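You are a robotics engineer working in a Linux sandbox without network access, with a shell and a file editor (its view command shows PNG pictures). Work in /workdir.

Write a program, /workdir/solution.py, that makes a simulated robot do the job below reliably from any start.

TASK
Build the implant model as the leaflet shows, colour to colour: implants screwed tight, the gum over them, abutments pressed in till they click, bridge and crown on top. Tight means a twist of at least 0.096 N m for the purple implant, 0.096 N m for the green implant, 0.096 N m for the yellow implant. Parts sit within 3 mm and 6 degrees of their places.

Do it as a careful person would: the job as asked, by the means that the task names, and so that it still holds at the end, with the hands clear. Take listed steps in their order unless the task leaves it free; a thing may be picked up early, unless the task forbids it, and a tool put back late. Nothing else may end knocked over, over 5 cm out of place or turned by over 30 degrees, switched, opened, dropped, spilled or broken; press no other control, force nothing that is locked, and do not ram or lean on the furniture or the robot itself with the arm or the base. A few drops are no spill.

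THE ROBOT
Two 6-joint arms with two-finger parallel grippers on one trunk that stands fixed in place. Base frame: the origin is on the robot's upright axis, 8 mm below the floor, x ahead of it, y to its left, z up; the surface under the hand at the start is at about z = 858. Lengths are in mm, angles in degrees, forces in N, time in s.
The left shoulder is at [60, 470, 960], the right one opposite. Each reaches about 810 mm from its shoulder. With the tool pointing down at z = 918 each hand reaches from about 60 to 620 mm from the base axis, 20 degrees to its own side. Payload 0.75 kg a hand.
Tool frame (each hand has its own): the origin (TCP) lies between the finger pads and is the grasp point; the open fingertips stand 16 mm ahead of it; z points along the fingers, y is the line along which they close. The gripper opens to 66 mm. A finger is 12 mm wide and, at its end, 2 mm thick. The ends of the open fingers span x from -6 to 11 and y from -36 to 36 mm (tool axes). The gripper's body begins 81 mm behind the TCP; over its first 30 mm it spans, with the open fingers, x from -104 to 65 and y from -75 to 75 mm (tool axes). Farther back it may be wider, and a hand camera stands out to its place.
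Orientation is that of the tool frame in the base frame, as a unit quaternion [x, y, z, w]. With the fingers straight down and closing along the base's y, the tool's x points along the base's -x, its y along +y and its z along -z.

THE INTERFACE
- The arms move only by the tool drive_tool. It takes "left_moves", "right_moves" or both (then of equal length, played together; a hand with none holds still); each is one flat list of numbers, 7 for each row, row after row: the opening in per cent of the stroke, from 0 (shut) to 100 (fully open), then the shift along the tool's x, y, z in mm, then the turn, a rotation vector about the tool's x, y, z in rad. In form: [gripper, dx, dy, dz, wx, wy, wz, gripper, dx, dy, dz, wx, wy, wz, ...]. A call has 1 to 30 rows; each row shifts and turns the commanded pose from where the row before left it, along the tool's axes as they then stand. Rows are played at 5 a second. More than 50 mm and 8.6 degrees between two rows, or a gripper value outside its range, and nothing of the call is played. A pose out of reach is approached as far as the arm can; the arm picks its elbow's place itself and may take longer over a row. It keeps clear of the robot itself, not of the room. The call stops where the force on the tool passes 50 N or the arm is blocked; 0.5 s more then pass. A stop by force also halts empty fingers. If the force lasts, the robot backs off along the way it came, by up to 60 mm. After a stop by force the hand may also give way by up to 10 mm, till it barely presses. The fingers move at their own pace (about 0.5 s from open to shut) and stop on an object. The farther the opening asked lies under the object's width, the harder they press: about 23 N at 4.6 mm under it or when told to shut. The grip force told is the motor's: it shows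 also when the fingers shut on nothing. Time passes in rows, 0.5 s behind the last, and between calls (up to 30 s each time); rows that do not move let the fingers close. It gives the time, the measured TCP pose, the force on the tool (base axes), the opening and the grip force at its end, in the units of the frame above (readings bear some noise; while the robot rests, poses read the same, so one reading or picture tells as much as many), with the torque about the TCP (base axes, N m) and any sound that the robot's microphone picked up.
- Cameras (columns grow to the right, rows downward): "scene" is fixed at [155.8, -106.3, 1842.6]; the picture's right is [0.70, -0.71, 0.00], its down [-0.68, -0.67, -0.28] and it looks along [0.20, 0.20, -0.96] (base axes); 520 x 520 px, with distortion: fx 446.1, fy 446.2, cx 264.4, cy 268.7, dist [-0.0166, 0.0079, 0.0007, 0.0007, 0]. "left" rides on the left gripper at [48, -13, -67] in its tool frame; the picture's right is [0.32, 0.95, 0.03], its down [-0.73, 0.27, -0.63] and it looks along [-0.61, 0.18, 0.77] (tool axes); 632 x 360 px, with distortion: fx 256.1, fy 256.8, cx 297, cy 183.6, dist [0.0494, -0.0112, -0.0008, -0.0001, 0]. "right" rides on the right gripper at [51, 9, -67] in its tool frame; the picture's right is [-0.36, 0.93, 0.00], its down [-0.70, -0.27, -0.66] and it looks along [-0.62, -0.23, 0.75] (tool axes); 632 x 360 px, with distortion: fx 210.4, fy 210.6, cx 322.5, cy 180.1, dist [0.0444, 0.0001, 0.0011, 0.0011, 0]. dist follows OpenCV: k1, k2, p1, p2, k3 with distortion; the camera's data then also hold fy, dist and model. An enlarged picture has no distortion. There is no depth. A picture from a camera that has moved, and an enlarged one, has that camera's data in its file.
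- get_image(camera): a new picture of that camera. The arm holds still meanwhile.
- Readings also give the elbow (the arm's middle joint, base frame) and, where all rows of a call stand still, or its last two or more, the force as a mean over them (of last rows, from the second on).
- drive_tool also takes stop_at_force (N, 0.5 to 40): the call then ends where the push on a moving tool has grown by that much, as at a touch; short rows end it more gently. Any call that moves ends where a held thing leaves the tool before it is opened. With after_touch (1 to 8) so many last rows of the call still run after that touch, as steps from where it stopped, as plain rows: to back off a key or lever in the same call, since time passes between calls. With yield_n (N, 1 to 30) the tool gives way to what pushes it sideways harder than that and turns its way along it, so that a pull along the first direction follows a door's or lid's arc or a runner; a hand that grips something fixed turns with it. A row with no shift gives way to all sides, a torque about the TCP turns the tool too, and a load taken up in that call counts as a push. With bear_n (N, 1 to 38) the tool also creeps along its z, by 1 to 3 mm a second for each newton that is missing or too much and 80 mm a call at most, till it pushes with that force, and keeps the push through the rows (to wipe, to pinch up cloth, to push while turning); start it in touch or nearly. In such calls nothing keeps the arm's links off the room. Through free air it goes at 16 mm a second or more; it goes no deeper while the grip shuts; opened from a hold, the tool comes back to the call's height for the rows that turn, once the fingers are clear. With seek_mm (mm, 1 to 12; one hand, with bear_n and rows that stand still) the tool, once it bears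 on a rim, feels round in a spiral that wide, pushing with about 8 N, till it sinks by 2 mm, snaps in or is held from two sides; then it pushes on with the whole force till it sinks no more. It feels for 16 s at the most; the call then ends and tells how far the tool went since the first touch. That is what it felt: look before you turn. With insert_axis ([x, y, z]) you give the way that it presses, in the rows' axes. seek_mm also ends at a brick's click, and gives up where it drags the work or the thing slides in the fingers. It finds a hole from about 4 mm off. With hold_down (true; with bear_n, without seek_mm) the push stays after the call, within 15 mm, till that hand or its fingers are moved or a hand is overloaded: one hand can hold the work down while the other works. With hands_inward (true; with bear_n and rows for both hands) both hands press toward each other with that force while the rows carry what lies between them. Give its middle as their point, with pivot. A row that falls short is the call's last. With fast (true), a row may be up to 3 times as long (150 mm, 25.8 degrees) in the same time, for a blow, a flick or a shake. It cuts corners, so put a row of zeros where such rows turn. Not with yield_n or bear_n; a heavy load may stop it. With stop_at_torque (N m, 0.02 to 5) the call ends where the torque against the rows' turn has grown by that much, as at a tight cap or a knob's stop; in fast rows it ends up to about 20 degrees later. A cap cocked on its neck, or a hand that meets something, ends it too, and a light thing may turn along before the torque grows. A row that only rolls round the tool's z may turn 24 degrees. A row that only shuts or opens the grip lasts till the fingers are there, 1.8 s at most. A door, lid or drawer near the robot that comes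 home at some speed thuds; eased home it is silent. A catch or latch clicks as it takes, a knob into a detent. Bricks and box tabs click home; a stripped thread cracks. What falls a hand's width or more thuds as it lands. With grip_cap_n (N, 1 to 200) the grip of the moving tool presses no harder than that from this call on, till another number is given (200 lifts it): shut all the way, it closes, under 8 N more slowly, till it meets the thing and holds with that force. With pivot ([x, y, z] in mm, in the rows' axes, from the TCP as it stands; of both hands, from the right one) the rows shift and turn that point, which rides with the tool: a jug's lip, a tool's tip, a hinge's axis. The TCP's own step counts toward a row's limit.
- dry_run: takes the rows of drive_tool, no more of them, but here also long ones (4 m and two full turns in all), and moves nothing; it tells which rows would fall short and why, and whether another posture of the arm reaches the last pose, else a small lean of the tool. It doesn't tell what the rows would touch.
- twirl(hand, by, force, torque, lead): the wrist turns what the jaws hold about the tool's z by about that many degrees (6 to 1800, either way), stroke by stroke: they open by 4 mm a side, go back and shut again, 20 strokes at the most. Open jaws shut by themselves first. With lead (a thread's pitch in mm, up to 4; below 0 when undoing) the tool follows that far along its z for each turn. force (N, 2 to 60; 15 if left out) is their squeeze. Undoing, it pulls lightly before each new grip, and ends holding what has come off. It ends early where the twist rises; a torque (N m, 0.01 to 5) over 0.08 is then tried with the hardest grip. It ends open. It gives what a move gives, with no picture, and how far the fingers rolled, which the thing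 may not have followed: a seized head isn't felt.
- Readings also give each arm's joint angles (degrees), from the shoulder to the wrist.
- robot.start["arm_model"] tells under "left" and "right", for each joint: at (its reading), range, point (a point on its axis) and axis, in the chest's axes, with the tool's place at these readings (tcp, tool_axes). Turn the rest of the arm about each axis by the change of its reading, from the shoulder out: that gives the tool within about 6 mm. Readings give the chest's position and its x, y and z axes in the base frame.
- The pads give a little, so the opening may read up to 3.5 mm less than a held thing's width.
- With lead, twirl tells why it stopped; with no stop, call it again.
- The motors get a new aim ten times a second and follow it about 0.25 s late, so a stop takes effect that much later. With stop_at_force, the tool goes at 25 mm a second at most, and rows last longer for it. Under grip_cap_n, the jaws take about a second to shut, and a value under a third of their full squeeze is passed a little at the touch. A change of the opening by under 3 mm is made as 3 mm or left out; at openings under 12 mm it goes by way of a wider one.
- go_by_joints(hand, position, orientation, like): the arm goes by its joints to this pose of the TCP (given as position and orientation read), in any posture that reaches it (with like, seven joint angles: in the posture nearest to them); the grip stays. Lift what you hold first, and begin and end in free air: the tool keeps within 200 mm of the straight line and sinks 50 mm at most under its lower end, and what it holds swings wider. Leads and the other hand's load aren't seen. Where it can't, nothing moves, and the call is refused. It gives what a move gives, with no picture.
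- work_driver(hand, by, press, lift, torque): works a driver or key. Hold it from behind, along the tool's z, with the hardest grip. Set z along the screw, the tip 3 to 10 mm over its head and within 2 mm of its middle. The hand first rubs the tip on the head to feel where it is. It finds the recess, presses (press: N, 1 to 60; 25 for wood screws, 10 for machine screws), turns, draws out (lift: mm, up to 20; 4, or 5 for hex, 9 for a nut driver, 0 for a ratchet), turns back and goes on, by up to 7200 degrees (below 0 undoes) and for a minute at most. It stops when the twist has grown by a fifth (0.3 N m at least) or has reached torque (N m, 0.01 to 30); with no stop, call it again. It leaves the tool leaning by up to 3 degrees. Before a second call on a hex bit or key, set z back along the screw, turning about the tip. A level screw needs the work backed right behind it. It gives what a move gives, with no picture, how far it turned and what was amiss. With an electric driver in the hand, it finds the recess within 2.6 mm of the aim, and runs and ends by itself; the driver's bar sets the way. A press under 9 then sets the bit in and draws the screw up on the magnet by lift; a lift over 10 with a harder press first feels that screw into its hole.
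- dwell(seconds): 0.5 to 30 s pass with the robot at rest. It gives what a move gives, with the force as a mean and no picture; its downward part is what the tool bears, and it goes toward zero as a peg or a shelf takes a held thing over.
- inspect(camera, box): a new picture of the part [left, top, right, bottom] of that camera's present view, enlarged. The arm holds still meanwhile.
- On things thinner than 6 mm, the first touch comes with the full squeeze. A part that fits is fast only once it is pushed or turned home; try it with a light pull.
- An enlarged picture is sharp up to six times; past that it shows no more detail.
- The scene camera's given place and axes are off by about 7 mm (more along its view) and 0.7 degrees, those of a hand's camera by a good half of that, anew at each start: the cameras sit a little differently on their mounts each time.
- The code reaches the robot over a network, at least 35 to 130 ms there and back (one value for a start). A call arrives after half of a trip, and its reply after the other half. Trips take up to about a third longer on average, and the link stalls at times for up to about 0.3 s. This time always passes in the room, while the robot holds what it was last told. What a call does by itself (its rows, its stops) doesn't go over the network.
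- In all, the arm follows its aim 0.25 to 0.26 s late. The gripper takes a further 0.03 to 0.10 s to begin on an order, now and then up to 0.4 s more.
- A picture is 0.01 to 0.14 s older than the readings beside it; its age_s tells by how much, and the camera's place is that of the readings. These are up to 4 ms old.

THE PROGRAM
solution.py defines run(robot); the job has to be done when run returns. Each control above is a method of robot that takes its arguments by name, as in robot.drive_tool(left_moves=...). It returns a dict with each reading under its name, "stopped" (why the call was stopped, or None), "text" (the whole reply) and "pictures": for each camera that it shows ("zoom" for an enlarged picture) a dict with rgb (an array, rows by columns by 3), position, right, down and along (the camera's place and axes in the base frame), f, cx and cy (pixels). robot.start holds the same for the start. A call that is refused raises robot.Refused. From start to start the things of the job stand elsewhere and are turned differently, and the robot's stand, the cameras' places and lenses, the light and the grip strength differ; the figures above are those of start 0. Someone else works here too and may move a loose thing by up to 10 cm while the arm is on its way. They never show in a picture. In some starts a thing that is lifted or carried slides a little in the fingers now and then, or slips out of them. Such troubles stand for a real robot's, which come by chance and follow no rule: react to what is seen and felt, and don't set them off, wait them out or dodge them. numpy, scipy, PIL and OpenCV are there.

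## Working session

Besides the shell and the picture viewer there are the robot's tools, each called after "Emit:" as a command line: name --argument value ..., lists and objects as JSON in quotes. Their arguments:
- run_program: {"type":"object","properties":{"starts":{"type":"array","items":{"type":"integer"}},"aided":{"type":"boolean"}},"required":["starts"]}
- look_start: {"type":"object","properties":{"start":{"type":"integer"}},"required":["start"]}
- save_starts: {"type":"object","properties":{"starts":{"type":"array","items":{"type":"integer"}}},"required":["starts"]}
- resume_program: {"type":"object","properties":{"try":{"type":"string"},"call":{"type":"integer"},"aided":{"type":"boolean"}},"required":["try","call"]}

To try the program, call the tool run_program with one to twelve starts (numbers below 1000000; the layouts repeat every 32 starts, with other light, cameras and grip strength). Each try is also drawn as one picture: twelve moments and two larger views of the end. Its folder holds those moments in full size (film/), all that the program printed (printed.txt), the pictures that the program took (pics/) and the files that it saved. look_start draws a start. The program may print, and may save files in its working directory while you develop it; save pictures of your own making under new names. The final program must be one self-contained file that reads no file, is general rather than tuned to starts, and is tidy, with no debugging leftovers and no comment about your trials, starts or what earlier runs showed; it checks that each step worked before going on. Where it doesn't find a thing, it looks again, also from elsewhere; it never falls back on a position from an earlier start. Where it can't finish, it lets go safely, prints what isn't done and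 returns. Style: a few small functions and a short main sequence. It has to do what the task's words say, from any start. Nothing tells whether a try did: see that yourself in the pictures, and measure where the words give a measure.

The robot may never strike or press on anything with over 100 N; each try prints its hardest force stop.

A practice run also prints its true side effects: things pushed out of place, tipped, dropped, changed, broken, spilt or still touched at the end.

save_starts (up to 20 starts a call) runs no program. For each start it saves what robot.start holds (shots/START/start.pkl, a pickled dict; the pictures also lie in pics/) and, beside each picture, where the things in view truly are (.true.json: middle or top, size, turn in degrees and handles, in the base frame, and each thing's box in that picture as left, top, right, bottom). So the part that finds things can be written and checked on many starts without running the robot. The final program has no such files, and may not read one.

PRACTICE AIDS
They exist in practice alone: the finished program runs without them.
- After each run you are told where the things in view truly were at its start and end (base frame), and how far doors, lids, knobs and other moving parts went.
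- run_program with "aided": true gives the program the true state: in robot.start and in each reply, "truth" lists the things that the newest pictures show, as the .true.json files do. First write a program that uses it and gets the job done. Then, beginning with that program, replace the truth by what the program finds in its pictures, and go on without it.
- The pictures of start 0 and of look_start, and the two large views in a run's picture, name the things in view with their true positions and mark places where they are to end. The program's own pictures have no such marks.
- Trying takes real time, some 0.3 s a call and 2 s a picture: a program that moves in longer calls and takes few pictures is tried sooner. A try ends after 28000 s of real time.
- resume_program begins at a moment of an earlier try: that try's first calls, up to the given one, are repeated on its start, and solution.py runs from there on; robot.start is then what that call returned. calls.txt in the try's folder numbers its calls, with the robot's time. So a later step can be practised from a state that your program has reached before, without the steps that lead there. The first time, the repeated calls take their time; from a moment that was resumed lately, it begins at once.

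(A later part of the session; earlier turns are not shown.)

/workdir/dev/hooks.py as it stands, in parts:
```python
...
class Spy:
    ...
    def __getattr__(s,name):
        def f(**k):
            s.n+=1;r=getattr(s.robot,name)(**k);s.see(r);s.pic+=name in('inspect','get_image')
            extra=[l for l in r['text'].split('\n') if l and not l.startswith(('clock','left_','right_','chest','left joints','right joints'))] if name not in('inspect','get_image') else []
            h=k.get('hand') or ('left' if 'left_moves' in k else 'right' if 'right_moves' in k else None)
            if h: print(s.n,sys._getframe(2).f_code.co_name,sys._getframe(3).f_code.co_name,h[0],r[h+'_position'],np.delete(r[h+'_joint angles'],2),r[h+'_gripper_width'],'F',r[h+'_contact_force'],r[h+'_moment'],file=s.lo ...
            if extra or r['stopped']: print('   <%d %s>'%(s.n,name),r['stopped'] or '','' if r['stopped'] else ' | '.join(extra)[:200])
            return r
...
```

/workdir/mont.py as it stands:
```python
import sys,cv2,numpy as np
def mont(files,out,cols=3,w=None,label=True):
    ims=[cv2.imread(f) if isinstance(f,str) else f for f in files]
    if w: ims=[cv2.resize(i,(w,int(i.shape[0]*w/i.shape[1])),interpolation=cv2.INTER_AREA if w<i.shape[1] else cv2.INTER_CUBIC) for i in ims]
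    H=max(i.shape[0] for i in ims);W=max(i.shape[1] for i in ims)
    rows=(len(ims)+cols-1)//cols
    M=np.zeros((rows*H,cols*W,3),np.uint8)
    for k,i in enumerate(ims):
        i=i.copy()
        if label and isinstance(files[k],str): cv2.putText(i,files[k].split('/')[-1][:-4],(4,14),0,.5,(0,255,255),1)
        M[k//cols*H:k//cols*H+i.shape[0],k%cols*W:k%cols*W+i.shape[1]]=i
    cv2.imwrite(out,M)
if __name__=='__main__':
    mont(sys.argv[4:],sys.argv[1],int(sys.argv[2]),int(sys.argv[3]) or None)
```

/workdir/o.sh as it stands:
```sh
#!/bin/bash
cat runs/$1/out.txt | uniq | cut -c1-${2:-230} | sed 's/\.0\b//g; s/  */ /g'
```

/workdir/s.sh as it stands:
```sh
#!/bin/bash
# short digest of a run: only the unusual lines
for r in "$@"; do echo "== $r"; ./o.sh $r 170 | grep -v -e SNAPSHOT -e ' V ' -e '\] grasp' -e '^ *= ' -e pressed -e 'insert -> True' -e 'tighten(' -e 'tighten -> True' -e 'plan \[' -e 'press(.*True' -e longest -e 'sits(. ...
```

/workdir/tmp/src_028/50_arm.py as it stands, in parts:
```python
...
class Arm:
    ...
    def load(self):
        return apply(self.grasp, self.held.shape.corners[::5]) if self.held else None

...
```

```bash
cd /workdir; sed -i "s/-e 'heard: snap\$'/-e 'heard: snap\$' -e 'stops so far'/" s.sh; sed -i "s/'right joints'))/'right joints','stops so far'))/" dev/hooks.py; ./o.sh 028_start5 200 | sed -n '/mount(yellow implant/,/mount(gum/p' | grep -v -e SNAP -e 'plan \[' -e grasp | cut -c1-170; cat > dev/jawtrack.py <<'EOF'
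import sys,glob,re,pickle,numpy as np
np.set_printoptions(precision=1,suppress=True,linewidth=200)
run=sys.argv[1];names=sys.argv[2:] or ['jawbone model'];last=None
for f in sorted(glob.glob('/workdir/runs/%s/state_*.pkl'%run),key=lambda f:int(re.findall(r'(\d+)\.pkl',f)[0])):
    s=pickle.load(open(f,'rb'));now=[(s['T'][n]['centre'],s['T'][n]['yaw']) for n in names if n in s['T']]
    if now!=last: print(s['n'],*now,end='; ')
    last=now
print()
EOF
for s in 1 5 7 8 11 12 14 15 18; do echo -n "$s: "; python dev/jawtrack.py 028_start$s | cut -c1-400; grep -h longest runs/028_start$s/out.txt | sed 's/.*stroke//' | tr '\n' ' '; echo; done; python dev/jawtrack.py 028_start11 'implant stand'
```

```text
[82 101s] mount(yellow implant)
 = yellow implant [476.8 344.4 860.8] t78.8/158 h154.9 | err [ 3. -1.6 0. ] true [457, 358, 863] 79 45
 [97 128s] insert(yellow implant <-1.1 left [437. 18. 936.] t52 o30 w22>)
 [106 144s] press(left yellow implant) -> True
 pressed 106 tool [437.5 19. 932.5] t126.8/4 h175.2 lag [ 0.1 0.6 0.1 -0.6 0. 0.1] w 21.7 F [-3.6, 9.5, 8.2] [-0.33, 0.04, -0.33] [ -2.1 -1.1 -16.9] t1.6/23 h82
 insert -> True
 [109 149s] tighten(yellow implant)
 [109 149s] longest_stroke(yellow implant) -> (left 15 -72 72)
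 [118 160s] descend(left [439.9 20.6 938.5] t165/22 h-157.8 24.00 1.50) -> False
 tighten -> True
 tw 18 23 26 25 17 18 22 16 22 20 12 15 2 -2 -11 16 9 10 4 5 10 16 21 38 34 level -30
[350 519s] mount(purple implant)
 = purple implant [421.5 79.4 862.1] t81.3/173 h-173.2 | err [ 0. 0.5 -0.3] true [402, 87, 863] 81 75
 [356 524s] plan_aside(tall stand purple implant) -> (<-0 left [409. 125. 890.] t0 o59 w45> <-0 left [409. 150. 890.] t0 o53 w45>)
 [358 529s] plan_aside(tall stand purple implant) -> (<2 left [410. 127. 890.] t0 o59 w45> <-0 left [422. 148. 890.] t0 o53 w45>)
 [370 545s] set_down(<-0 left [422. 148. 890.] t0 o53 w45>)
 = purple implant [421.5 79.4 862.1] t81.3/173 h-173.2 | err [ 0. 1.5 -0.3] true [402, 86, 863] 81 76
 [393 578s] insert(purple implant <-1.9 left [449. 0. 936.] t68 o30 w22>)
 [403 594s] press(left purple implant) -> True
 pressed 403 tool [447.5 2.6 932.1] t115/-79 h100.5 lag [-0.1 0.9 0.6 0.5 -0.7 0. ] w 21 F [-5.6, 1.7, 11.6] [-0.04, -0.06, 0.15] [ -1.8 -1.4 -16.7] t1.5/53 h14.2
 insert -> True
 [406 599s] tighten(purple implant)
 [406 599s] longest_stroke(purple implant) -> (right 20 -60 60)
 [435 644s] descend(right [450.2 -3.2 937.7] t160/110 h-69.9 24.00 1.50) -> False
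 [547 817s] descend(right [453.4 -3.1 930.6] t160/110 h-70.1 24.00 1.50) -> False
 <656 drive_tool> stopped in row 4 (right hand): the held thing left the tool; the commanded pose is now the measured one 
 [674 995s] descend(right [456.1 3.5 925.7] t160/110 h-70 24.00 1.50) -> False
 tighten -> False
 tw 23 26 25 24 23 18 20 1 19 28 30 24 23 21 19 23 22 21 23 19 14 17 20 4 2 level -30
 = jaw [460.7 -4.2 856.3] t0/-105 h-107.8 | err [0. 0. 0.] true [458, 0, 880] 0 -108
 [682 1005s] tighten(purple implant)
 [682 1005s] longest_stroke(purple implant) -> (left 20 -60 60)
 <743 drive_tool> stopped in row 4 (left hand): the held thing left the tool; the commanded pose is now the measured one 
 tighten -> False
 tw 4 3 3 -3 11 16 12 4 1 7 13 9 0 5 17 10 6 5 2 3 15 12 12 3 4 level -30
 = jaw [442.3 22.5 855.8] t0.4/122 h-129 | err [0. 0. 0.] true [442, 28, 880] 0 -129
 [1056 1558s] tighten(purple implant)
 [1056 1558s] longest_stroke(purple implant) -> (left 10 -76 76)
 tighten -> True
 tw 18 29 37 39 level -30
[1074 1584s] mount(green implant)
 = green implant [362. 297.3 863.1] t83.3/-105 h-178.6 | err [ 1. 0.4 -0. ] true [355, 283, 863] 83 129
 [1095 1614s] insert(green implant <-1.8 left [400. -18. 936.] t68 o30 w22>)
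 [1107 1633s] press(left green implant) -> True
 pressed 1107 tool [399.4 -16.3 931.6] t116/-38 h144.1 lag [-0.3 0.8 0.5 -1.3 -0.8 0.7] w 21.1 F [1.3, -1.3, 11.3] [-0.11, -0.25, 0.34] [ -1. -1.3 -17. ] t1.2/70 h69.3
 insert -> True
 [1110 1637s] tighten(green implant)
 [1110 1637s] longest_stroke(green implant) -> (right 0 -160 160)
 [1213 1808s] descend(right [398.3 -18.6 928.8] t180/-143 h33 24.00 1.50) -> False
 tighten -> True
 tw 3 6 5 6 6 10 4 6 7 4 7 6 11 12 13 24 21 21 23 20 20 21 21 32 35 level -30
[1250 1857s] mount(gum)
1: 90 ([353.0, -148.0, 885.0], -92.0); 243 ([350.0, -147.0, 885.0], -90.0); 376 ([348.0, -147.0, 885.0], -89.0); 516 ([347.0, -147.0, 885.0], -90.0); 
(yellow implant) -> (right 0 -160 160) (purple implant) -> (right 0 -160 160) (green implant) -> (right 0 -160 160) 
5: 85 ([451.0, -35.0, 880.0], -80.0); 356 ([452.0, -18.0, 880.0], -86.0); 682 ([458.0, 0.0, 880.0], -108.0); 1056 ([442.0, 28.0, 880.0], -129.0); 1079 ([441.0, 30.0, 880.0], -129.0); 1255 ([446.0, 31.0, 880.0], -137.0); 1405 ([445.0, 31.0, 880.0], -137.0); 1977 ([445.0, 30.0, 880.0], -137.0); 1996 ([447.0, 26.0, 880.0], -140.0); 2368 ([449.0, 28.0, 880.0], -140.0); 
(yellow implant) -> (left 15 -72 72) (purple implant) -> (right 20 -60 60) (purple implant) -> (left 20 -60 60) (purple implant) -> (left 10 -76 76) (green implant) -> (right 0 -160 160) 
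7: 82 ([413.0, -46.0, 879.0], -93.0); 313 ([411.0, -44.0, 879.0], -93.0); 495 ([411.0, -44.0, 879.0], -92.0); 694 ([411.0, -45.0, 879.0], -92.0); 
(yellow implant) -> (left 10 -76 76) (purple implant) -> (right 0 -160 160) (green implant) -> (right 0 -160 160) 
8: 81 ([498.0, -85.0, 870.0], -84.0); 390 ([497.0, -84.0, 870.0], -83.0); 582 ([494.0, -83.0, 870.0], -83.0); 867 ([493.0, -83.0, 870.0], -84.0); 
(yellow implant) -> (right 25 -60 60) (purple implant) -> (right 15 -72 72) (purple implant) -> (right 10 -68 68) (green implant) -> (right 0 -160 160) 
11: 83 ([427.0, -126.0, 878.0], -96.0); 366 ([428.0, -126.0, 878.0], -96.0); 490 ([426.0, -126.0, 878.0], -97.0); 1017 ([426.0, -127.0, 878.0], -97.0); 
(yellow implant) -> (right 0 -160 160) (purple implant) -> (right 0 -160 160) (green implant) -> (right 0 -160 160) 
12: 83 ([424.0, -15.0, 873.0], -93.0); 292 ([425.0, -12.0, 873.0], -93.0); 481 ([425.0, -11.0, 873.0], -94.0); 617 ([424.0, -9.0, 873.0], -94.0); 
(yellow implant) -> (left 0 -160 160) (purple implant) -> (left 15 -72 72) (green implant) -> (right 0 -160 160) 
14: 95 ([419.0, 64.0, 886.0], -84.0); 224 ([422.0, 68.0, 886.0], -86.0); 351 ([422.0, 72.0, 886.0], -92.0); 543 ([417.0, 71.0, 886.0], -95.0); 
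(yellow implant) -> (left 0 -160 160) (purple implant) -> (left 0 -160 160) (green implant) -> (left 15 -72 72) 
15: 79 ([391.0, -67.0, 874.0], -100.0); 286 ([389.0, -69.0, 874.0], -99.0); 443 ([386.0, -69.0, 874.0], -111.0); 584 ([383.0, -70.0, 874.0], -113.0); 
(yellow implant) -> (right 5 -100 100) (purple implant) -> (right 0 -160 160) (green implant) -> (right 0 -160 160) 
18: 90 ([438.0, -140.0, 871.0], -84.0); 217 ([437.0, -140.0, 871.0], -83.0); 497 ([435.0, -139.0, 871.0], -84.0); 
(yellow implant) -> (right 0 -160 160) (purple implant) -> (right 0 -160 160) (green implant) -> (right 0 -160 160) 
83 ([458.0, 29.0, 874.0], -157.0); 1017 ([526.0, 4.0, 874.0], -121.0); 
```

```bash
cd /workdir; ./o.sh 028_start11 220 | grep -v -e SNAP -e 'stops so far' | sed -n '/mount(gum/,/mount(yellow ab/p' | cut -c1-220 | (head -12; echo ...; tail -12); ./o.sh 028_start11 220 | grep -v -e SNAP -e 'stops so far' | sed -n '/mount(bridge/,$p' | cut -c1-200 | grep -v ' V '; grep -E '^(89[2-9]|90[0-1]) ' runs/028_start11/moves.txt | cut -c1-150; cat exp/t.py
```

```text
[485 773s] mount(gum)
 = gum [ 481.9 -407.9 852.7] t0.1/-122 h155.5 | err [-2. 1.9 -1. ] true [485, -407, 859] 0 156
 [490] plan [ 481.9 -407.9 852.7] t0.1/-122 h155.5 (<-0 right [ 466. -401. 870.] t0 o58 w44> <-1.1 right [ 423. -146. 923.] t1 o52 w44>) GOAL 0.3s
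 [492] plan [ 482.4 -409.4 851.6] t0/137 h155.7 (<2 right [ 467. -402. 869.] t0 o58 w44> <-1.1 right [ 423. -146. 923.] t1 o52 w44>) GOAL 0.3s
 [498] grasp [16.7 -0.8 17.9] t179/32 h-180 43.7
 [498 790s] insert(gum <-1.1 right [ 423. -146. 923.] t1 o52 w44>)
 [502] grasp [16.7 -0.7 17.6] t179.2/27 h-180 43.7
 [508 809s] press(right gum) -> False
 pressed 508 tool [ 426.3 -127.9 935.4] t179.2/65 h82.9 lag [-0. 1.7 0.6 -0. -0.2 -0. ] w 43.7 F [-11.2, -9.7, 14.3] [0.2, -0.35, 0] [-0.8 0.8 12.1] t0.5/-79 h0
 [513] grasp [16.7 -0.7 17.6] t179.4/34 h180 43.7
 [520 823s] press(right gum) -> False
 pressed 520 tool [ 426.7 -128.7 935.2] t179.1/68 h82.8 lag [ 0. 1.8 0.4 -0. 0.1 0.1] w 43.7 F [2.6, 5.2, 27.4] [-0.35, 0.31, 0.07] [-0.2 1.1 11.9] t0.7/-51 h0
...
[849 1323s] mount(bridge)
 = bridge [467.9 300.8 852.8] t0.6/-68 h17.2 | err [ 0.9 0.2 -6.9] true [470, 304, 867] 0 17
 [854] plan [467.9 300.8 852.8] t0.6/-68 h17.2 (<-0.1 left [471. 302. 874.] t1 o49 w35> <0 left [412. 125. 873.] t0 o49 w35>) stage 4.9s
 [856] plan [471.1 301. 851.8] t0.6/-55 h17.3 (<1.9 left [474. 302. 873.] t1 o49 w35> <0 left [412. 125. 873.] t0 o49 w35>) stage 2.3s
 [865] grasp [ 3.3 0.3 22.1] t178.6/-169 h179.8 34.3
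 [865 1356s] set_down(<0 left [412. 125. 873.] t0 o49 w35>)
 [867] grasp [ 3.4 0.4 22.3] t178.4/-172 h179.7 34.3
 = bridge [408.9 125.1 850.2] t0.2/-103 h51.7 | err [ 2.8 1.6 -9.5] true [409, 127, 867] 0 52
 [875] plan [408.9 125.1 850.2] t0.2/-103 h51.7 (<-6.4 right [409. 125. 872.] t30 o49 w35> <-0.9 right [ 548. -223. 874.] t30 o49 w35>) stage 1.2s
 [877] plan [408.5 125.6 852.8] t0.1/-81 h51.8 (<-2.7 right [408. 125. 874.] t30 o49 w35> <-2 right [ 421. -149. 943.] t30 o43 w35>) GOAL 1.4s
 [896] low score check_hold 0.52
 [896] grasp [14.2 -0.2 23.4] t151.5/180 h179.8 34.3
 [896 1402s] insert(bridge <-2 right [ 421. -149. 943.] t30 o43 w35>)
 <897 drive_tool> heard: pop
 [899] low score check_hold 0.53
 [899] grasp [12.6 -0. 22.6] t150.8/179 h-179.1 34.3
 [912 1422s] press(right bridge) -> True
 pressed 912 tool [ 423. -150.2 939.2] t151.1/90 h-97.5 lag [ 0. 0.2 0.3 -0.3 -0.1 0.6] w 34.3 F [1.1, -0.2, 8.5] [0, 0.1, 0.25] [ 1.5 -1.2 8.4] t2.3/109 h-179.4
 insert -> True
 [916 1427s] sits(right bridge) -> True
 sits [ 1.1 -0.6 14.3] t1.7/97 h180
 <932 drive_tool> stopped in row 2 (right hand): the force on the tool passed its limit at 50 N (the readings are from after the stop); the commanded pose is now the measured one 
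[941 1460s] press_on(bridge 48 -42) -> None
 <955 drive_tool> stopped in row 3 (right hand): the force on the tool passed its limit at 50 N (the readings are from after the stop); the commanded pose is now the measured one 
[965 1491s] press_on(bridge 48 42) -> None
 <979 drive_tool> stopped in row 3 (right hand): the force on the tool passed its limit at 50 N (the readings are from after the stop); the commanded pose is now the measured one 
[989 1522s] press_on(bridge 48 -42) -> None
 <1002 drive_tool> stopped in row 2 (right hand): the force on the tool passed its limit at 50 N (the readings are from after the stop); the commanded pose is now the measured one 
[1011 1550s] press_on(bridge 48 42) -> None
An abutment under the bridge has not clicked in again.
[1011 1550s] mount(crown)
 = crown [ 518.5 -120.4 852.7] t0.1/-168 h108.2 | err [-1.8 3.1 -6.5] true [521, -121, 867] 0 -72
 [1017] plan [ 518.5 -120.4 852.7] t0.1/-168 h108.2 (<-0.1 right [ 518. -118. 874.] t10 o49 w35> <-0.8 right [433. -70. 942.] t10 o43 w35>) GOAL 0.6s
 [1019] plan [ 520.6 -124.5 851. ] t0/-132 h108.5 (<1.9 right [ 520. -122. 872.] t10 o49 w35> <-0.8 right [433. -70. 942.] t10 o43 w35>) GOAL 0.6s
 [1028] grasp [ 5.9 -0.5 20.9] t169.9/177 h-179.7 33.5
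 [1028 1573s] insert(crown <-0.8 right [433. -70. 942.] t10 o43 w35>)
 [1031] grasp [ 5.8 -0.6 21.1] t171.1/176 h-179.8 33.5
 [1037 1584s] press(right crown) -> True
 pressed 1037 tool [432.4 -71.4 943.2] t171.3/92 h-97.3 lag [ 0. -0.1 -0.4 0.1 0.1 0. ] w 33.5 F [-9.2, -7.4, -0.9] [0.1, -0.05, 0.05] [ 1. -0.2 15.6] t1.2/134 h-179.9
 insert -> True
 [1041 1589s] sits(right crown) -> True
 sits [ 1.3 -0.1 15.9] t0.9/135 h-179.4
[1054 1608s] press_on(crown 48 0) -> None
VERDICT OK 0
real 2852.042298078537
892 nudge settle r [409.8, 128.4, 874.3] [60.1 64.4 23.1 -1.7 63.4  9. ] 49.7 F [11.4, 18.9, 5.0] [-0.44, 0.11, -0.08]
893 nudge settle r [408.9, 127.3, 874.2] [60.1 64.1 23.6 -1.6 63.6  8.7] 49.4 F [-7.6, -12.4, -3.4] [0.19, -0.23, 0.08]
894 grip take_up r [410.9, 126.3, 883.7] [60.  64.4 21.2 -1.8 65.5  9. ] 34.3 F [-10.8, -20.6, -2.6] [0.25, -0.21, 0.01]
895 follow shift r [396.2, 100.6, 873.8] [59.9 62.8 24.  -1.4 73.2  8.6] 34.3 F [4.3, 7.2, -3.7] [0.22, -0.15, 0.0]
897 follow travel r [422.8, -147.9, 1000.0] [ 32.1  10.4  94.6  29.6  54.3 -63.6] 34.3 F [13.4, 8.9, -1.0] [-0.17, 0.24, 0.14]
900 follow insert r [425.5, -148.1, 963.8] [ 31.3  15.1  94.4  31.1  55.1 -65.6] 34.3 F [-11.9, -7.4, -3.7] [0.11, -0.26, -0.14]
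901 nudge settle r [428.3, -147.5, 972.3] [ 31.3  14.2  94.3  31.3  54.3 -65.8] 34.3 F [7.7, 4.7, -5.5] [-0.13, 0.15, 0.12]

def quiet(name,good=True):
    def f(*a,o=globals()[name],**k):
        r=o(*a,**k)
        if bool(r)!=good: print('%s[%d %.0fs] %s%s ->'%(' '*DEPTH[0],SPY.n,SPY.clock,name,short(a)),r)
        return r
    globals()[name]=f
for n in ('glimpse','travel','check_hold','stays'): quiet(n)
trace('longest_stroke','sweep','press','sits');after('sits',lambda b,a,p:print('   sits',short(inv(b.seat(p,0))@p.place)));quiet('search')
_short=short
def short(v):
    if isinstance(v,Reach): return '<%.1f %s %s t%.0f o%.0f w%.0f>'%(v.score,v.arm.name,v.tool[:3,3].round(),180-angle(v.tool[:3,2],Z),v.opening,v.width)
    return _short(v)
_pm=plan_move
def plan_move(b,p,g):
    t=time.time();r=_pm(b,p,g);print('  [%d] plan'%SPY.n,short(p.place),short(r),'GOAL' if r[1] and r[1].place is g else 'stage','%.1fs'%(time.time()-t));return r
trace('tighten','insert','set_down','mount',enter=True)
after('press',lambda b,a,p:st(a,'pressed'))
after('check_hold',lambda b,a:print('   [%d] grasp'%SPY.n,short(a.grasp),a.width))
TW={};_tw=twist
after('twist',lambda a:TW.update({SPY.n:round(100*_tw(a))}))
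def ts(b,p): print('   tw',*list(TW.values())[-25:],'level',p.level);TW.clear()
after('tighten',ts)
after('refresh',lambda b,p:(compare(b,[p.name]),snapshot(b)))
after('prepare',lambda b:(print('scale',b.jaw.scale),compare(b)))
def verdict(b):
    overview(b);T=SPY.T;j=T.get('jawbone model')
    if not j: return
    s=j['size'][0]/210;R=turn(Z,j['yaw']);bad=[]
    for n,t in b.things.items():
        if t.kind not in SEATED: continue
        r=T.get(TRUE.get(n,n))
        if not r: bad.append(n+' unseen');continue
        x={"gum": 0, "bridge": 21, "crown": -63}.get(t.kind, HOLE_X.get(t.colour));z=57+dict(implant=-8,gum=7.5,abutment=20,bridge=33.5,crown=33.5)[t.kind]-28.5
        e=(np.array(r['centre'])-j['centre'])@R-s*np.array([x,0,z]);print('  V',n,e,r['tilt'],wrap(r['yaw']-j['yaw']))
        if norm(e)>2.5 or r['tilt']>3: bad.append(n)
    print('VERDICT',bad or 'OK');print('VERDICT',bad or 'OK',file=sys.__stdout__)
_run=run;_Bench=Bench;RESUME=None
def run(robot):
    robot=begin(robot)
    class Bn(_Bench):
        def __new__(c,r):
            global B;globals()['Bench']=_Bench;B=restore(r,RESUME) if RESUME else _Bench(r);return B
    globals()['Bench']=Bn
    if RESUME:
        m,s=mount,screw_in
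        globals().update(prepare=lambda b:0,mount=lambda b,p:p.level is None and m(b,p),screw_in=lambda b,p:p.level>-30 and s(b,p))
    try: _run(robot)
    except Exception: print(traceback.format_exc())
    verdict(B);print('real',time.time()-robot.t0)
RESUME='/workdir/runs/024_start9/state_83.pkl'
def mount(b,p):
    after('Arm.play',lambda a,*x:(st(a),b.scene.look(p.corners(),90),print('    T',*[(r['centre'],r['tilt'],r['yaw']) for n in('implant stand','yellow implant') for r in [SPY.T[n]]])))
    fetch(b,p,b.seat(p,-14));raise Trouble('end')
```

```bash
cd /workdir; python mont.py tmp/m.png 3 520 runs/028_start11/fits/{0877,0896,0898,0916,0502,0512,0513}*.jpg $(ls runs/028_start11/fits/06[0-9][0-9]_jaw.jpg | tail -1) $(ls runs/028_start11/fits/06[0-9][0-9]_gum.jpg | tail -1); ./o.sh 028_start11 220 | sed -n '/mount(gum/,/mount(yellow ab/p' | grep -e pressed -e sits -e grasp -e insert | sed 's/lag.*\] \[/[/' | tail -22
```

```text
 pressed 548 tool [ 424.6 -128. 934.9] t179/124 h83.1 [-0.3 -1.6 12.1] t0.5/78 h0.3
 [553] grasp [16.4 -0.6 16.7] t179.5/-5 h-179.9 43.7
 pressed 560 tool [ 426.7 -126.6 934.9] t178.5/96 h82.9 [-2.1 0.3 12.6] t1/-19 h0
 [565] grasp [16.3 -0.5 16.7] t178.9/-14 h-179.9 43.7
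 pressed 577 tool [ 426.1 -129.4 934.7] t178.8/103 h83.1 [ 1. 0.4 12.3] t0.5/-67 h0.1
 [582] grasp [16.3 -0.5 16.7] t179.1/-24 h-179.9 43.7
 pressed 590 tool [ 427.5 -127.3 934.7] t178.4/106 h82.8 [-1.4 1.6 12.5] t0.8/-25 h-0.1
 [595] grasp [16.3 -0.5 16.7] t178.7/-21 h-179.9 43.7
 pressed 606 tool [ 425.2 -129.4 934.4] t177.7/96 h83 [ 0.8 -0.5 12.3] t1.3/-26 h0.1
 [611] grasp [16.1 -0.5 16.8] t178/-14 h-179.9 43.7
 pressed 624 tool [ 424.9 -127.7 934.5] t176.7/105 h83.2 [-1. -1.2 12.6] t1.1/4 h0.4
 [629] grasp [16. -0.5 17. ] t177.2/-8 h-179.9 43.7
 pressed 637 tool [ 426.9 -129.7 934.3] t177.3/85 h82.9 [ 1. 1.7 12.2] t0.9/-90 h0
 insert -> False
 [642] grasp [16. -0.6 16.7] t177.8/-7 h-179.9 43.7
 [663] grasp [-10.2 -0.6 17.1] t179.3/120 h-0.2 43.9
 [663 1007s] insert(gum <-1.1 right [ 423. -139. 923.] t0 o52 w44>)
 [667] grasp [-10. -0.6 16.9] t179.1/125 h-0.1 43.9
 pressed 671 tool [ 423.2 -139.8 922.3] t178.5/162 h-97.3 [1.1 0.2 0. ] t0.8/115 h-0.1
 insert -> True
 [675 1027s] sits(right gum) -> True
 sits [1.2 0.5 0.3] t0.2/127 h0.6
```

View /workdir/tmp/m.png

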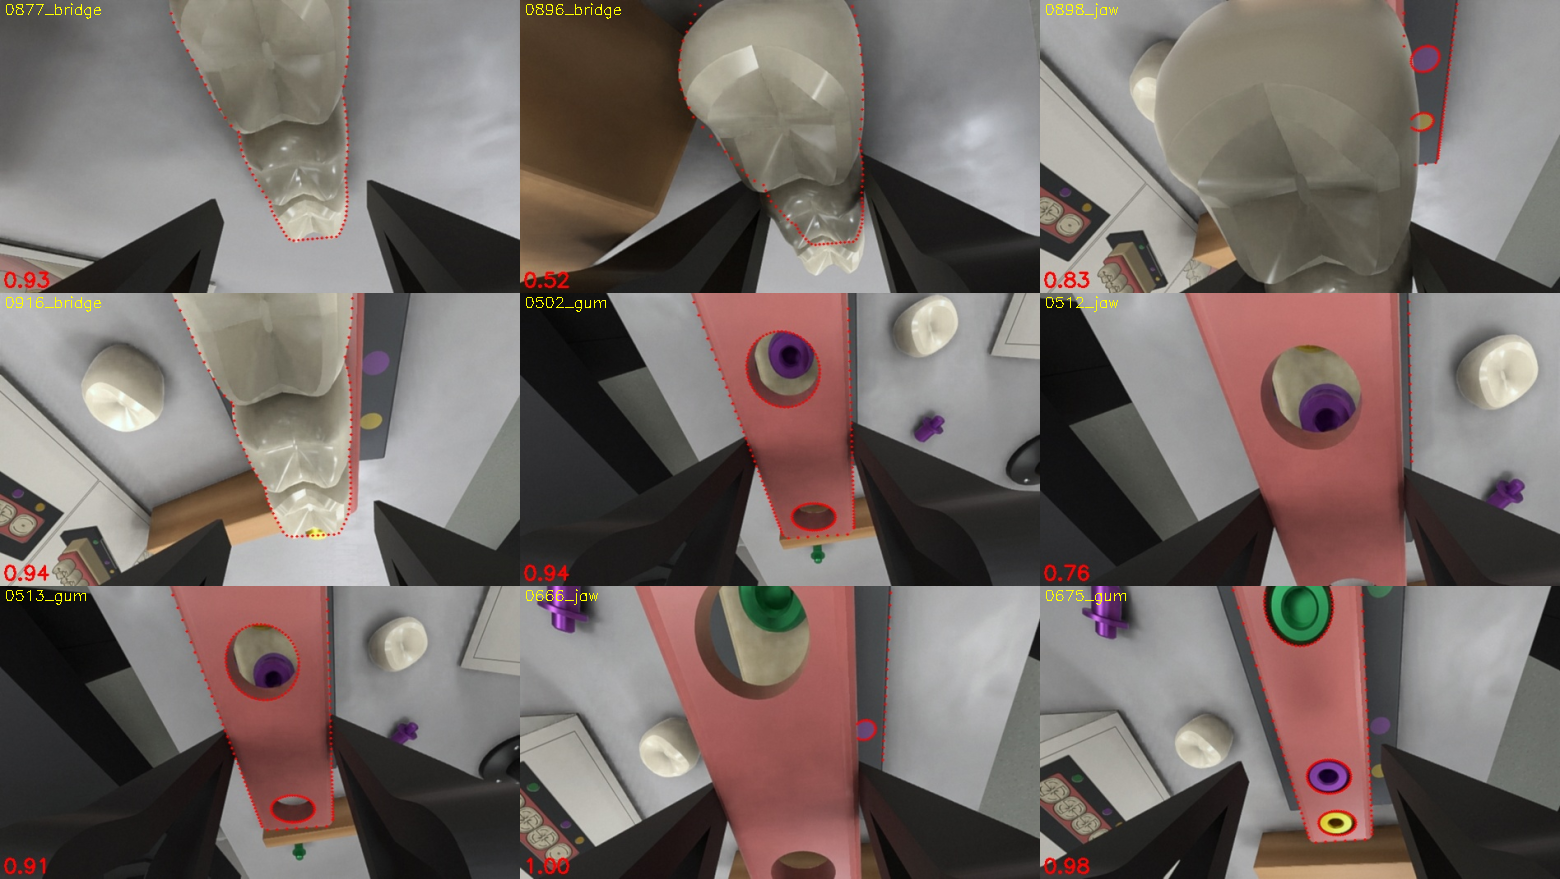

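```bash
cd /workdir; ./o.sh 028_start5 240 | sed -n '/mount(yellow abutment/,/mount(bridge/p' | grep -e pressed -e 'insert(' -e snap -e mount | sed 's/lag.*\] \[/[/' | cut -c1-120; grep -E '^(1381|1449|1808) ' runs/028_start5/moves.txt | cut -c1-150;  python mont.py tmp/m.png 3 520 runs/028_start5/fits/{1453,1457,1459,1460,1812,1813}*.jpg 2>&1 | tail -1; ls runs/028_start5/fits | grep -E '^(145|146|181)'
```

```text
[1320 1951s] mount(yellow abutment)
 [1368 2022s] insert(yellow abutment <-4.8 right [488. 58. 940.] t75 o21 w13>)
 pressed 1381 tool [488.3 56.2 945.5] t108.6/89 h-89.5 [-1.2 -0.2 9.9] t0.2/-129 h-136.9
 <1397 drive_tool> heard: snap
 pressed 1397 tool [488.4 56.2 939.5] t110.3/90 h-89.4 [-0.6 0.2 3.2] t1.1/-127 h-136.2
[1400 2067s] mount(purple abutment)
 [1427 2105s] insert(purple abutment <-4.8 right [452. 37. 942.] t68 o21 w13>)
 pressed 1449 tool [484.1 67.3 966. ] t108.1/5 h-174.8 [-3.2 -0.1 30.8] t3.4/-47 h149
 pressed 1478 tool [445.5 43.4 946.3] t107.8/1 h179.2 [ 0.3 -5.9 12.9] t1.2/-54 h144.7
 pressed 1505 tool [447.3 40.9 946.3] t108.3/3 h-176.5 [ 0.2 -3. 12.3] t1.1/-93 h147.4
 pressed 1532 tool [443.4 42.6 947.3] t108.2/4 h-176.4 [ 1.9 -7.1 13.6] t1.3/-78 h148.3
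 pressed 1559 tool [445.5 43.6 949. ] t107.6/3 h-176.8 [-0.3 -6.5 14.5] t1.2/-92 h147.7
 pressed 1586 tool [442.2 44.6 950.4] t108.1/3 h-176.4 [ 0.8 -7.8 12.2] t1.7/-61 h146.8
 pressed 1613 tool [445.2 43.2 950.7] t108/5 h-172.1 [-0.5 -5.1 11.3] t1.2/-87 h149.6
 pressed 1640 tool [440.8 43.2 949.8] t105.7/1 h-176.8 [ 2.7 -7.1 12.5] t1.9/-67 h144.9
 pressed 1667 tool [439.7 46.6 950.5] t105.6/1 h-176.7 [ 1.1 -10. 13.4] t2/-64 h145.5
 pressed 1694 tool [443.1 41.8 948.1] t105.8/5 h-171.7 [ 1.7 -4.8 10.9] t1.1/-93 h148.9
 [1728 2523s] insert(purple abutment <-4.7 right [460. 31. 941.] t74 o21 w13>)
 pressed 1750 tool [456. 33.9 949.9] t108.3/99 h-81 [-0.3 -5.7 11.4] t0.4/-165 h-116.3
 <1774 drive_tool> heard: snap
 pressed 1774 tool [460.9 30. 940.3] t108.9/100 h-79.1 [-1.4 0.4 2.4] t0.1/135 h-115.3
[1777 2587s] mount(green abutment)
 [1796 2615s] insert(green abutment <-4.7 right [405. -21. 940.] t74 o21 w13>)
 pressed 1808 tool [405.4 -19. 947.7] t105.5/124 h-58 [-0.7 -2.2 11.4] t1/-172 h-100.5
 pressed 1824 tool [405.6 -19. 945.6] t106.4/123 h-58.4 [-0.5 -2. 10.3] t1.1/143 h-102.1
 pressed 1844 tool [405.5 -18.3 946. ] t107.9/122 h-57.7 [-1.1 -0.9 12.2] t0.7/145 h-102.4
 pressed 1866 tool [402. -16.8 946.3] t108.3/123 h-55.3 [ 0.4 -4. 12.5] t0.1/-61 h-101.3
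 pressed 1889 tool [403.7 -15.2 946.2] t108/124 h-56.3 [-2.4 -5.6 12. ] t0.4/98 h-101.6
 pressed 1902 tool [403.4 -18.9 946.3] t108.3/124 h-56 [ 0.3 -2.8 12. ] t0.2/91 h-101.7
 pressed 1921 tool [405.4 -18.1 946. ] t108/124 h-55.6 [-1.4 -1.7 12. ] t0.5/76 h-101.2
 pressed 1940 tool [400. -16.7 945.9] t107.5/124 h-55.5 [ 1.5 -6. 12.6] t0.7/76 h-101.3
 pressed 1956 tool [402.7 -18.4 945.9] t108/123 h-57.8 [-0.1 -4.5 12. ] t0.4/92 h-102.7
 <1969 drive_tool> heard: snap
 pressed 1969 tool [406. -20.7 937.9] t108.9/124 h-57.8 [-0.4 0.3 4. ] t0.6/-159 h-101.7
[1972 2830s] mount(bridge)
1381 push press r [489.6, 60.2, 946.8] [  38.7   48.3   62.5   84.3   46.9 -105. ] 11.6 F [-1.4, -0.6, 13.9] [0.37, 0.06, 0.13]
1449 push press r [480.2, 73.5, 963.5] [ 66.1  54.2  47.3 -75.   57.9  90.1] 11.6 F [-1.5, -4.4, 24.3] [-0.18, -0.39, -0.13]
1808 push press r [406.8, -13.7, 948.6] [  33.1   48.4   63.9   75.8   84.8 -114.3] 11.6 F [-1.2, -5.7, 15.3] [0.21, 0.38, 0.28]
AttributeError: 'NoneType' object has no attribute 'shape'
1453_jaw.jpg
1453_jaw.pkl
1455_jaw.jpg
1455_jaw.pkl
1457_jaw.jpg
1457_jaw.pkl
1459_purple_abutment.jpg
1812_jaw.jpg
1813_green_abutment.jpg
```

View /workdir/tmp/m.png

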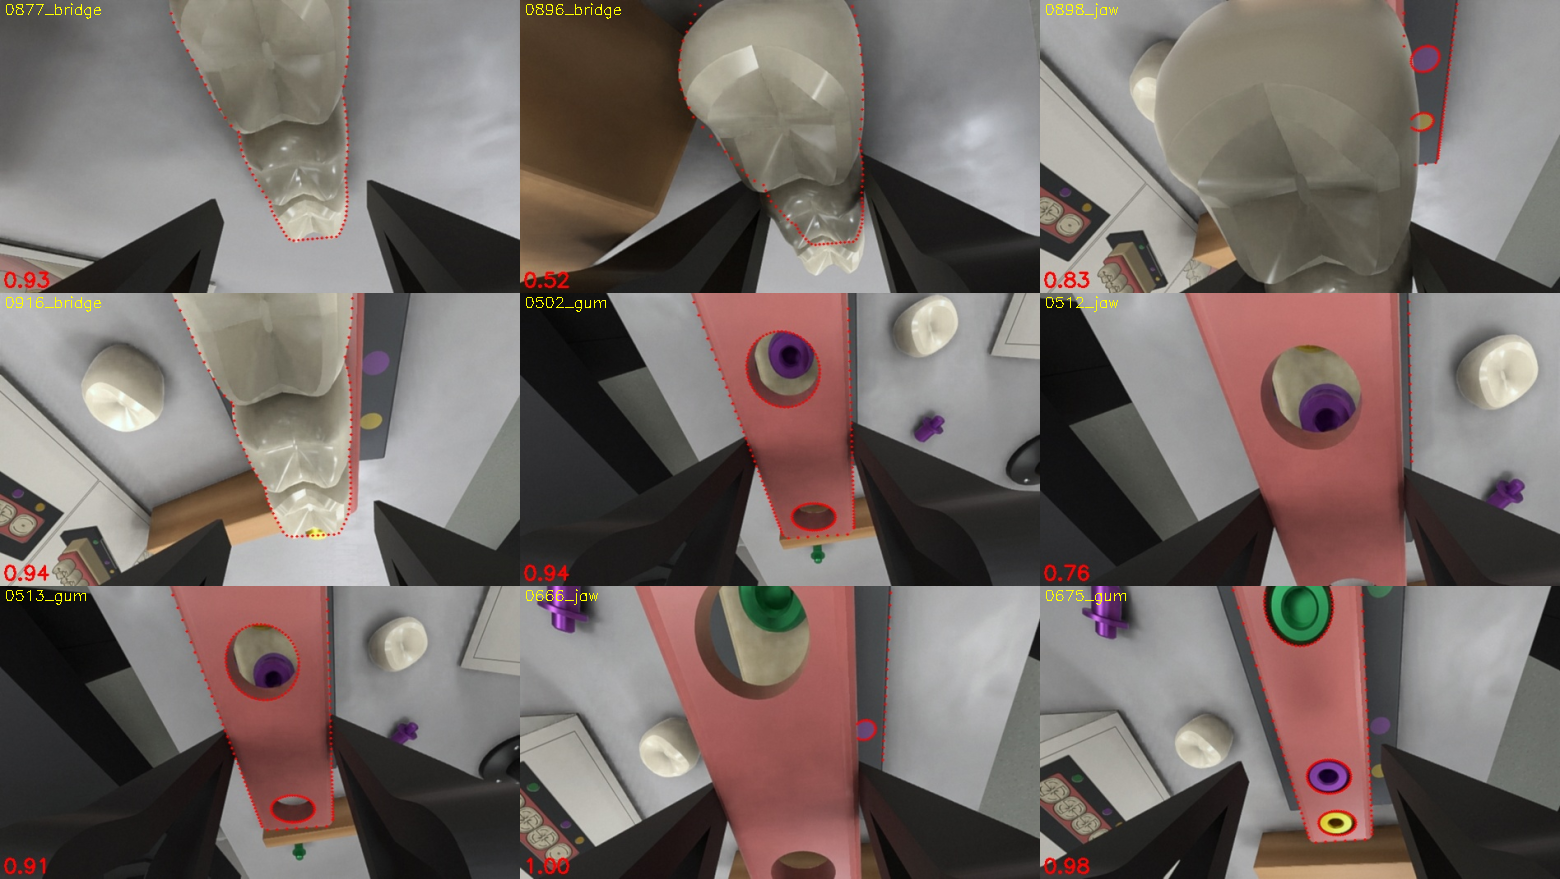

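```bash
cd /workdir; sed -i '1a import os\nif os.path.exists(sys.argv[1]): os.remove(sys.argv[1])' mont.py; head -4 mont.py; awk '$1>=1870 && $1<=1890' runs/028_start5/moves.txt | cut -c1-112; python - <<'EOF'
import pickle,numpy as np
np.set_printoptions(precision=2,suppress=True)
for n in (356,682,1056,1405,1782):
    try: s=pickle.load(open('runs/028_start5/state_%d.pkl'%n,'rb'));print(n,*[a['slack'][[0,2]].round(2).tolist() for a in s['arms']])
    except Exception as e: print(e)
EOF
```

```text
import sys,cv2,numpy as np
import os
if os.path.exists(sys.argv[1]): os.remove(sys.argv[1])
def mont(files,out,cols=3,w=None,label=True):
1872 follow insert r [406.3, -16.3, 953.2] [  33.2   45.9   65.6   73.2   82.8 -114.4] 11.6 F [-16.3, -9.1, 1.4]
1873 nudge settle r [405.2, -12.4, 953.6] [  33.5   46.3   65.6   74.4   82.5 -114.8] 11.6 F [-1.6, -1.2, 2.9] [
1874 nudge settle r [402.8, -11.4, 951.6] [  33.9   46.2   65.    72.7   82.5 -113.5] 11.6 F [-6.2, -4.4, -2.3] 
1875 nudge settle r [406.6, -13.1, 953.1] [  33.5   46.2   65.    73.2   82.5 -114.3] 11.6 F [-1.3, -0.8, -0.3] 
1876 nudge settle r [405.3, -11.8, 953.6] [  33.8   46.2   64.6   72.7   82.4 -113.9] 11.6 F [-7.6, -4.8, -3.2] 
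1877 nudge settle r [407.5, -14.4, 952.8] [  33.3   46.3   65.2   73.5   82.6 -114.2] 11.6 F [10.6, 6.4, 0.6] [-
1878 nudge settle r [405.1, -12.4, 953.2] [  33.6   46.3   65.4   73.9   82.6 -114.4] 11.6 F [-4.6, -3.3, -0.4] 
1879 nudge settle r [406.0, -10.6, 956.9] [  33.9   46.2   63.7   72.3   82.6 -113.2] 11.6 F [-11.1, -7.7, -1.8]
1880 nudge settle r [408.1, -14.0, 954.9] [  33.3   46.2   64.6   73.1   82.7 -114.1] 11.6 F [8.2, 6.0, 0.4] [-0
1881 nudge settle r [404.8, -11.9, 953.8] [  33.6   46.5   65.    73.9   82.9 -114.8] 11.6 F [-2.4, -2.4, 1.8] [
1882 nudge settle r [403.7, -10.9, 952.8] [  34.    46.4   64.    72.    82.8 -113.2] 11.6 F [-4.4, -4.2, -1.3] 
1883 nudge settle r [404.4, -14.0, 949.7] [  33.5   46.5   65.3   73.2   82.8 -114.1] 11.6 F [5.1, 4.8, -1.4] [-
1884 nudge settle r [403.9, -12.1, 951.3] [  33.8   46.4   64.6   72.5   82.8 -113.5] 11.6 F [-7.1, -5.4, -2.7] 
1885 nudge settle r [407.0, -13.3, 953.6] [  33.5   46.5   64.5   73.2   82.8 -113.9] 11.6 F [4.4, 4.2, -0.3] [-
1886 follow dip r [404.6, -10.3, 947.5] [  33.8   47.3   64.5   73.7   82.8 -113.9] 11.6 F [-4.5, -3.0, 6.7] [-0
1887 push press r [404.8, -9.9, 947.4] [  33.8   47.4   64.5   73.9   82.8 -113.9] 11.6 F [7.6, 3.3, 9.7] [-0.03
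1888 push press r [404.8, -9.9, 947.3] [  33.8   47.4   64.5   73.9   82.8 -113.9] 11.6 F [-0.4, -1.5, 12.7] [0.
1889 push press r [405.0, -9.8, 947.3] [  33.8   47.4   64.5   73.9   82.7 -113.9] 11.6 F [3.8, -0.8, 16.0] [0.1
1890 ease insert r [402.8, -8.3, 947.5] [  34.1   47.3   64.4   73.8   82.7 -113.7] 11.6 F [-3.2, -2.5, -0.9] [-
356 [[-0.14, -0.43, 0.9, 0.32, 0.19, -0.73], [0.0, 0.06, 0.76, 0.19, -0.35, -0.4]] [[0.0, 0.0, 0.0, 0.0, 0.0, 0.0], [0.0, 0.0, 0.0, 0.0, 0.0, 0.0]]
682 [[-0.14, -0.05, 0.12, 0.03, 0.28, -0.21], [0.0, 0.17, 0.76, -0.11, -0.09, 0.27]] [[0.0, 0.3, 0.9, 0.31, -0.7, -0.29], [-0.02, -0.52, 0.9, 0.35, -0.9, -0.36]]
1056 [[-0.14, -0.81, 0.9, 0.47, 0.04, -0.15], [0.0, 0.17, 0.73, 0.36, -0.24, -0.11]] [[0.0, 0.3, 0.9, 0.31, -0.7, -0.29], [-0.02, -0.52, 0.9, 0.35, -0.9, -0.36]]
1405 [[-0.14, -0.46, 0.46, 0.16, -0.12, -0.48], [0.0, 0.12, 0.18, 0.35, 0.08, -0.35]] [[-0.28, -0.09, 0.05, 0.39, 0.22, -0.18], [0.74, -0.12, -0.11, 0.27, -0.08, -0.05]]
1782 [[-0.14, -0.46, 0.46, 0.16, -0.12, -0.48], [0.0, 0.12, 0.18, 0.35, 0.08, -0.35]] [[-0.11, -0.12, -0.29, 0.38, 0.28, -0.21], [0.74, 0.06, 0.03, 0.47, 0.3, -0.09]]
```

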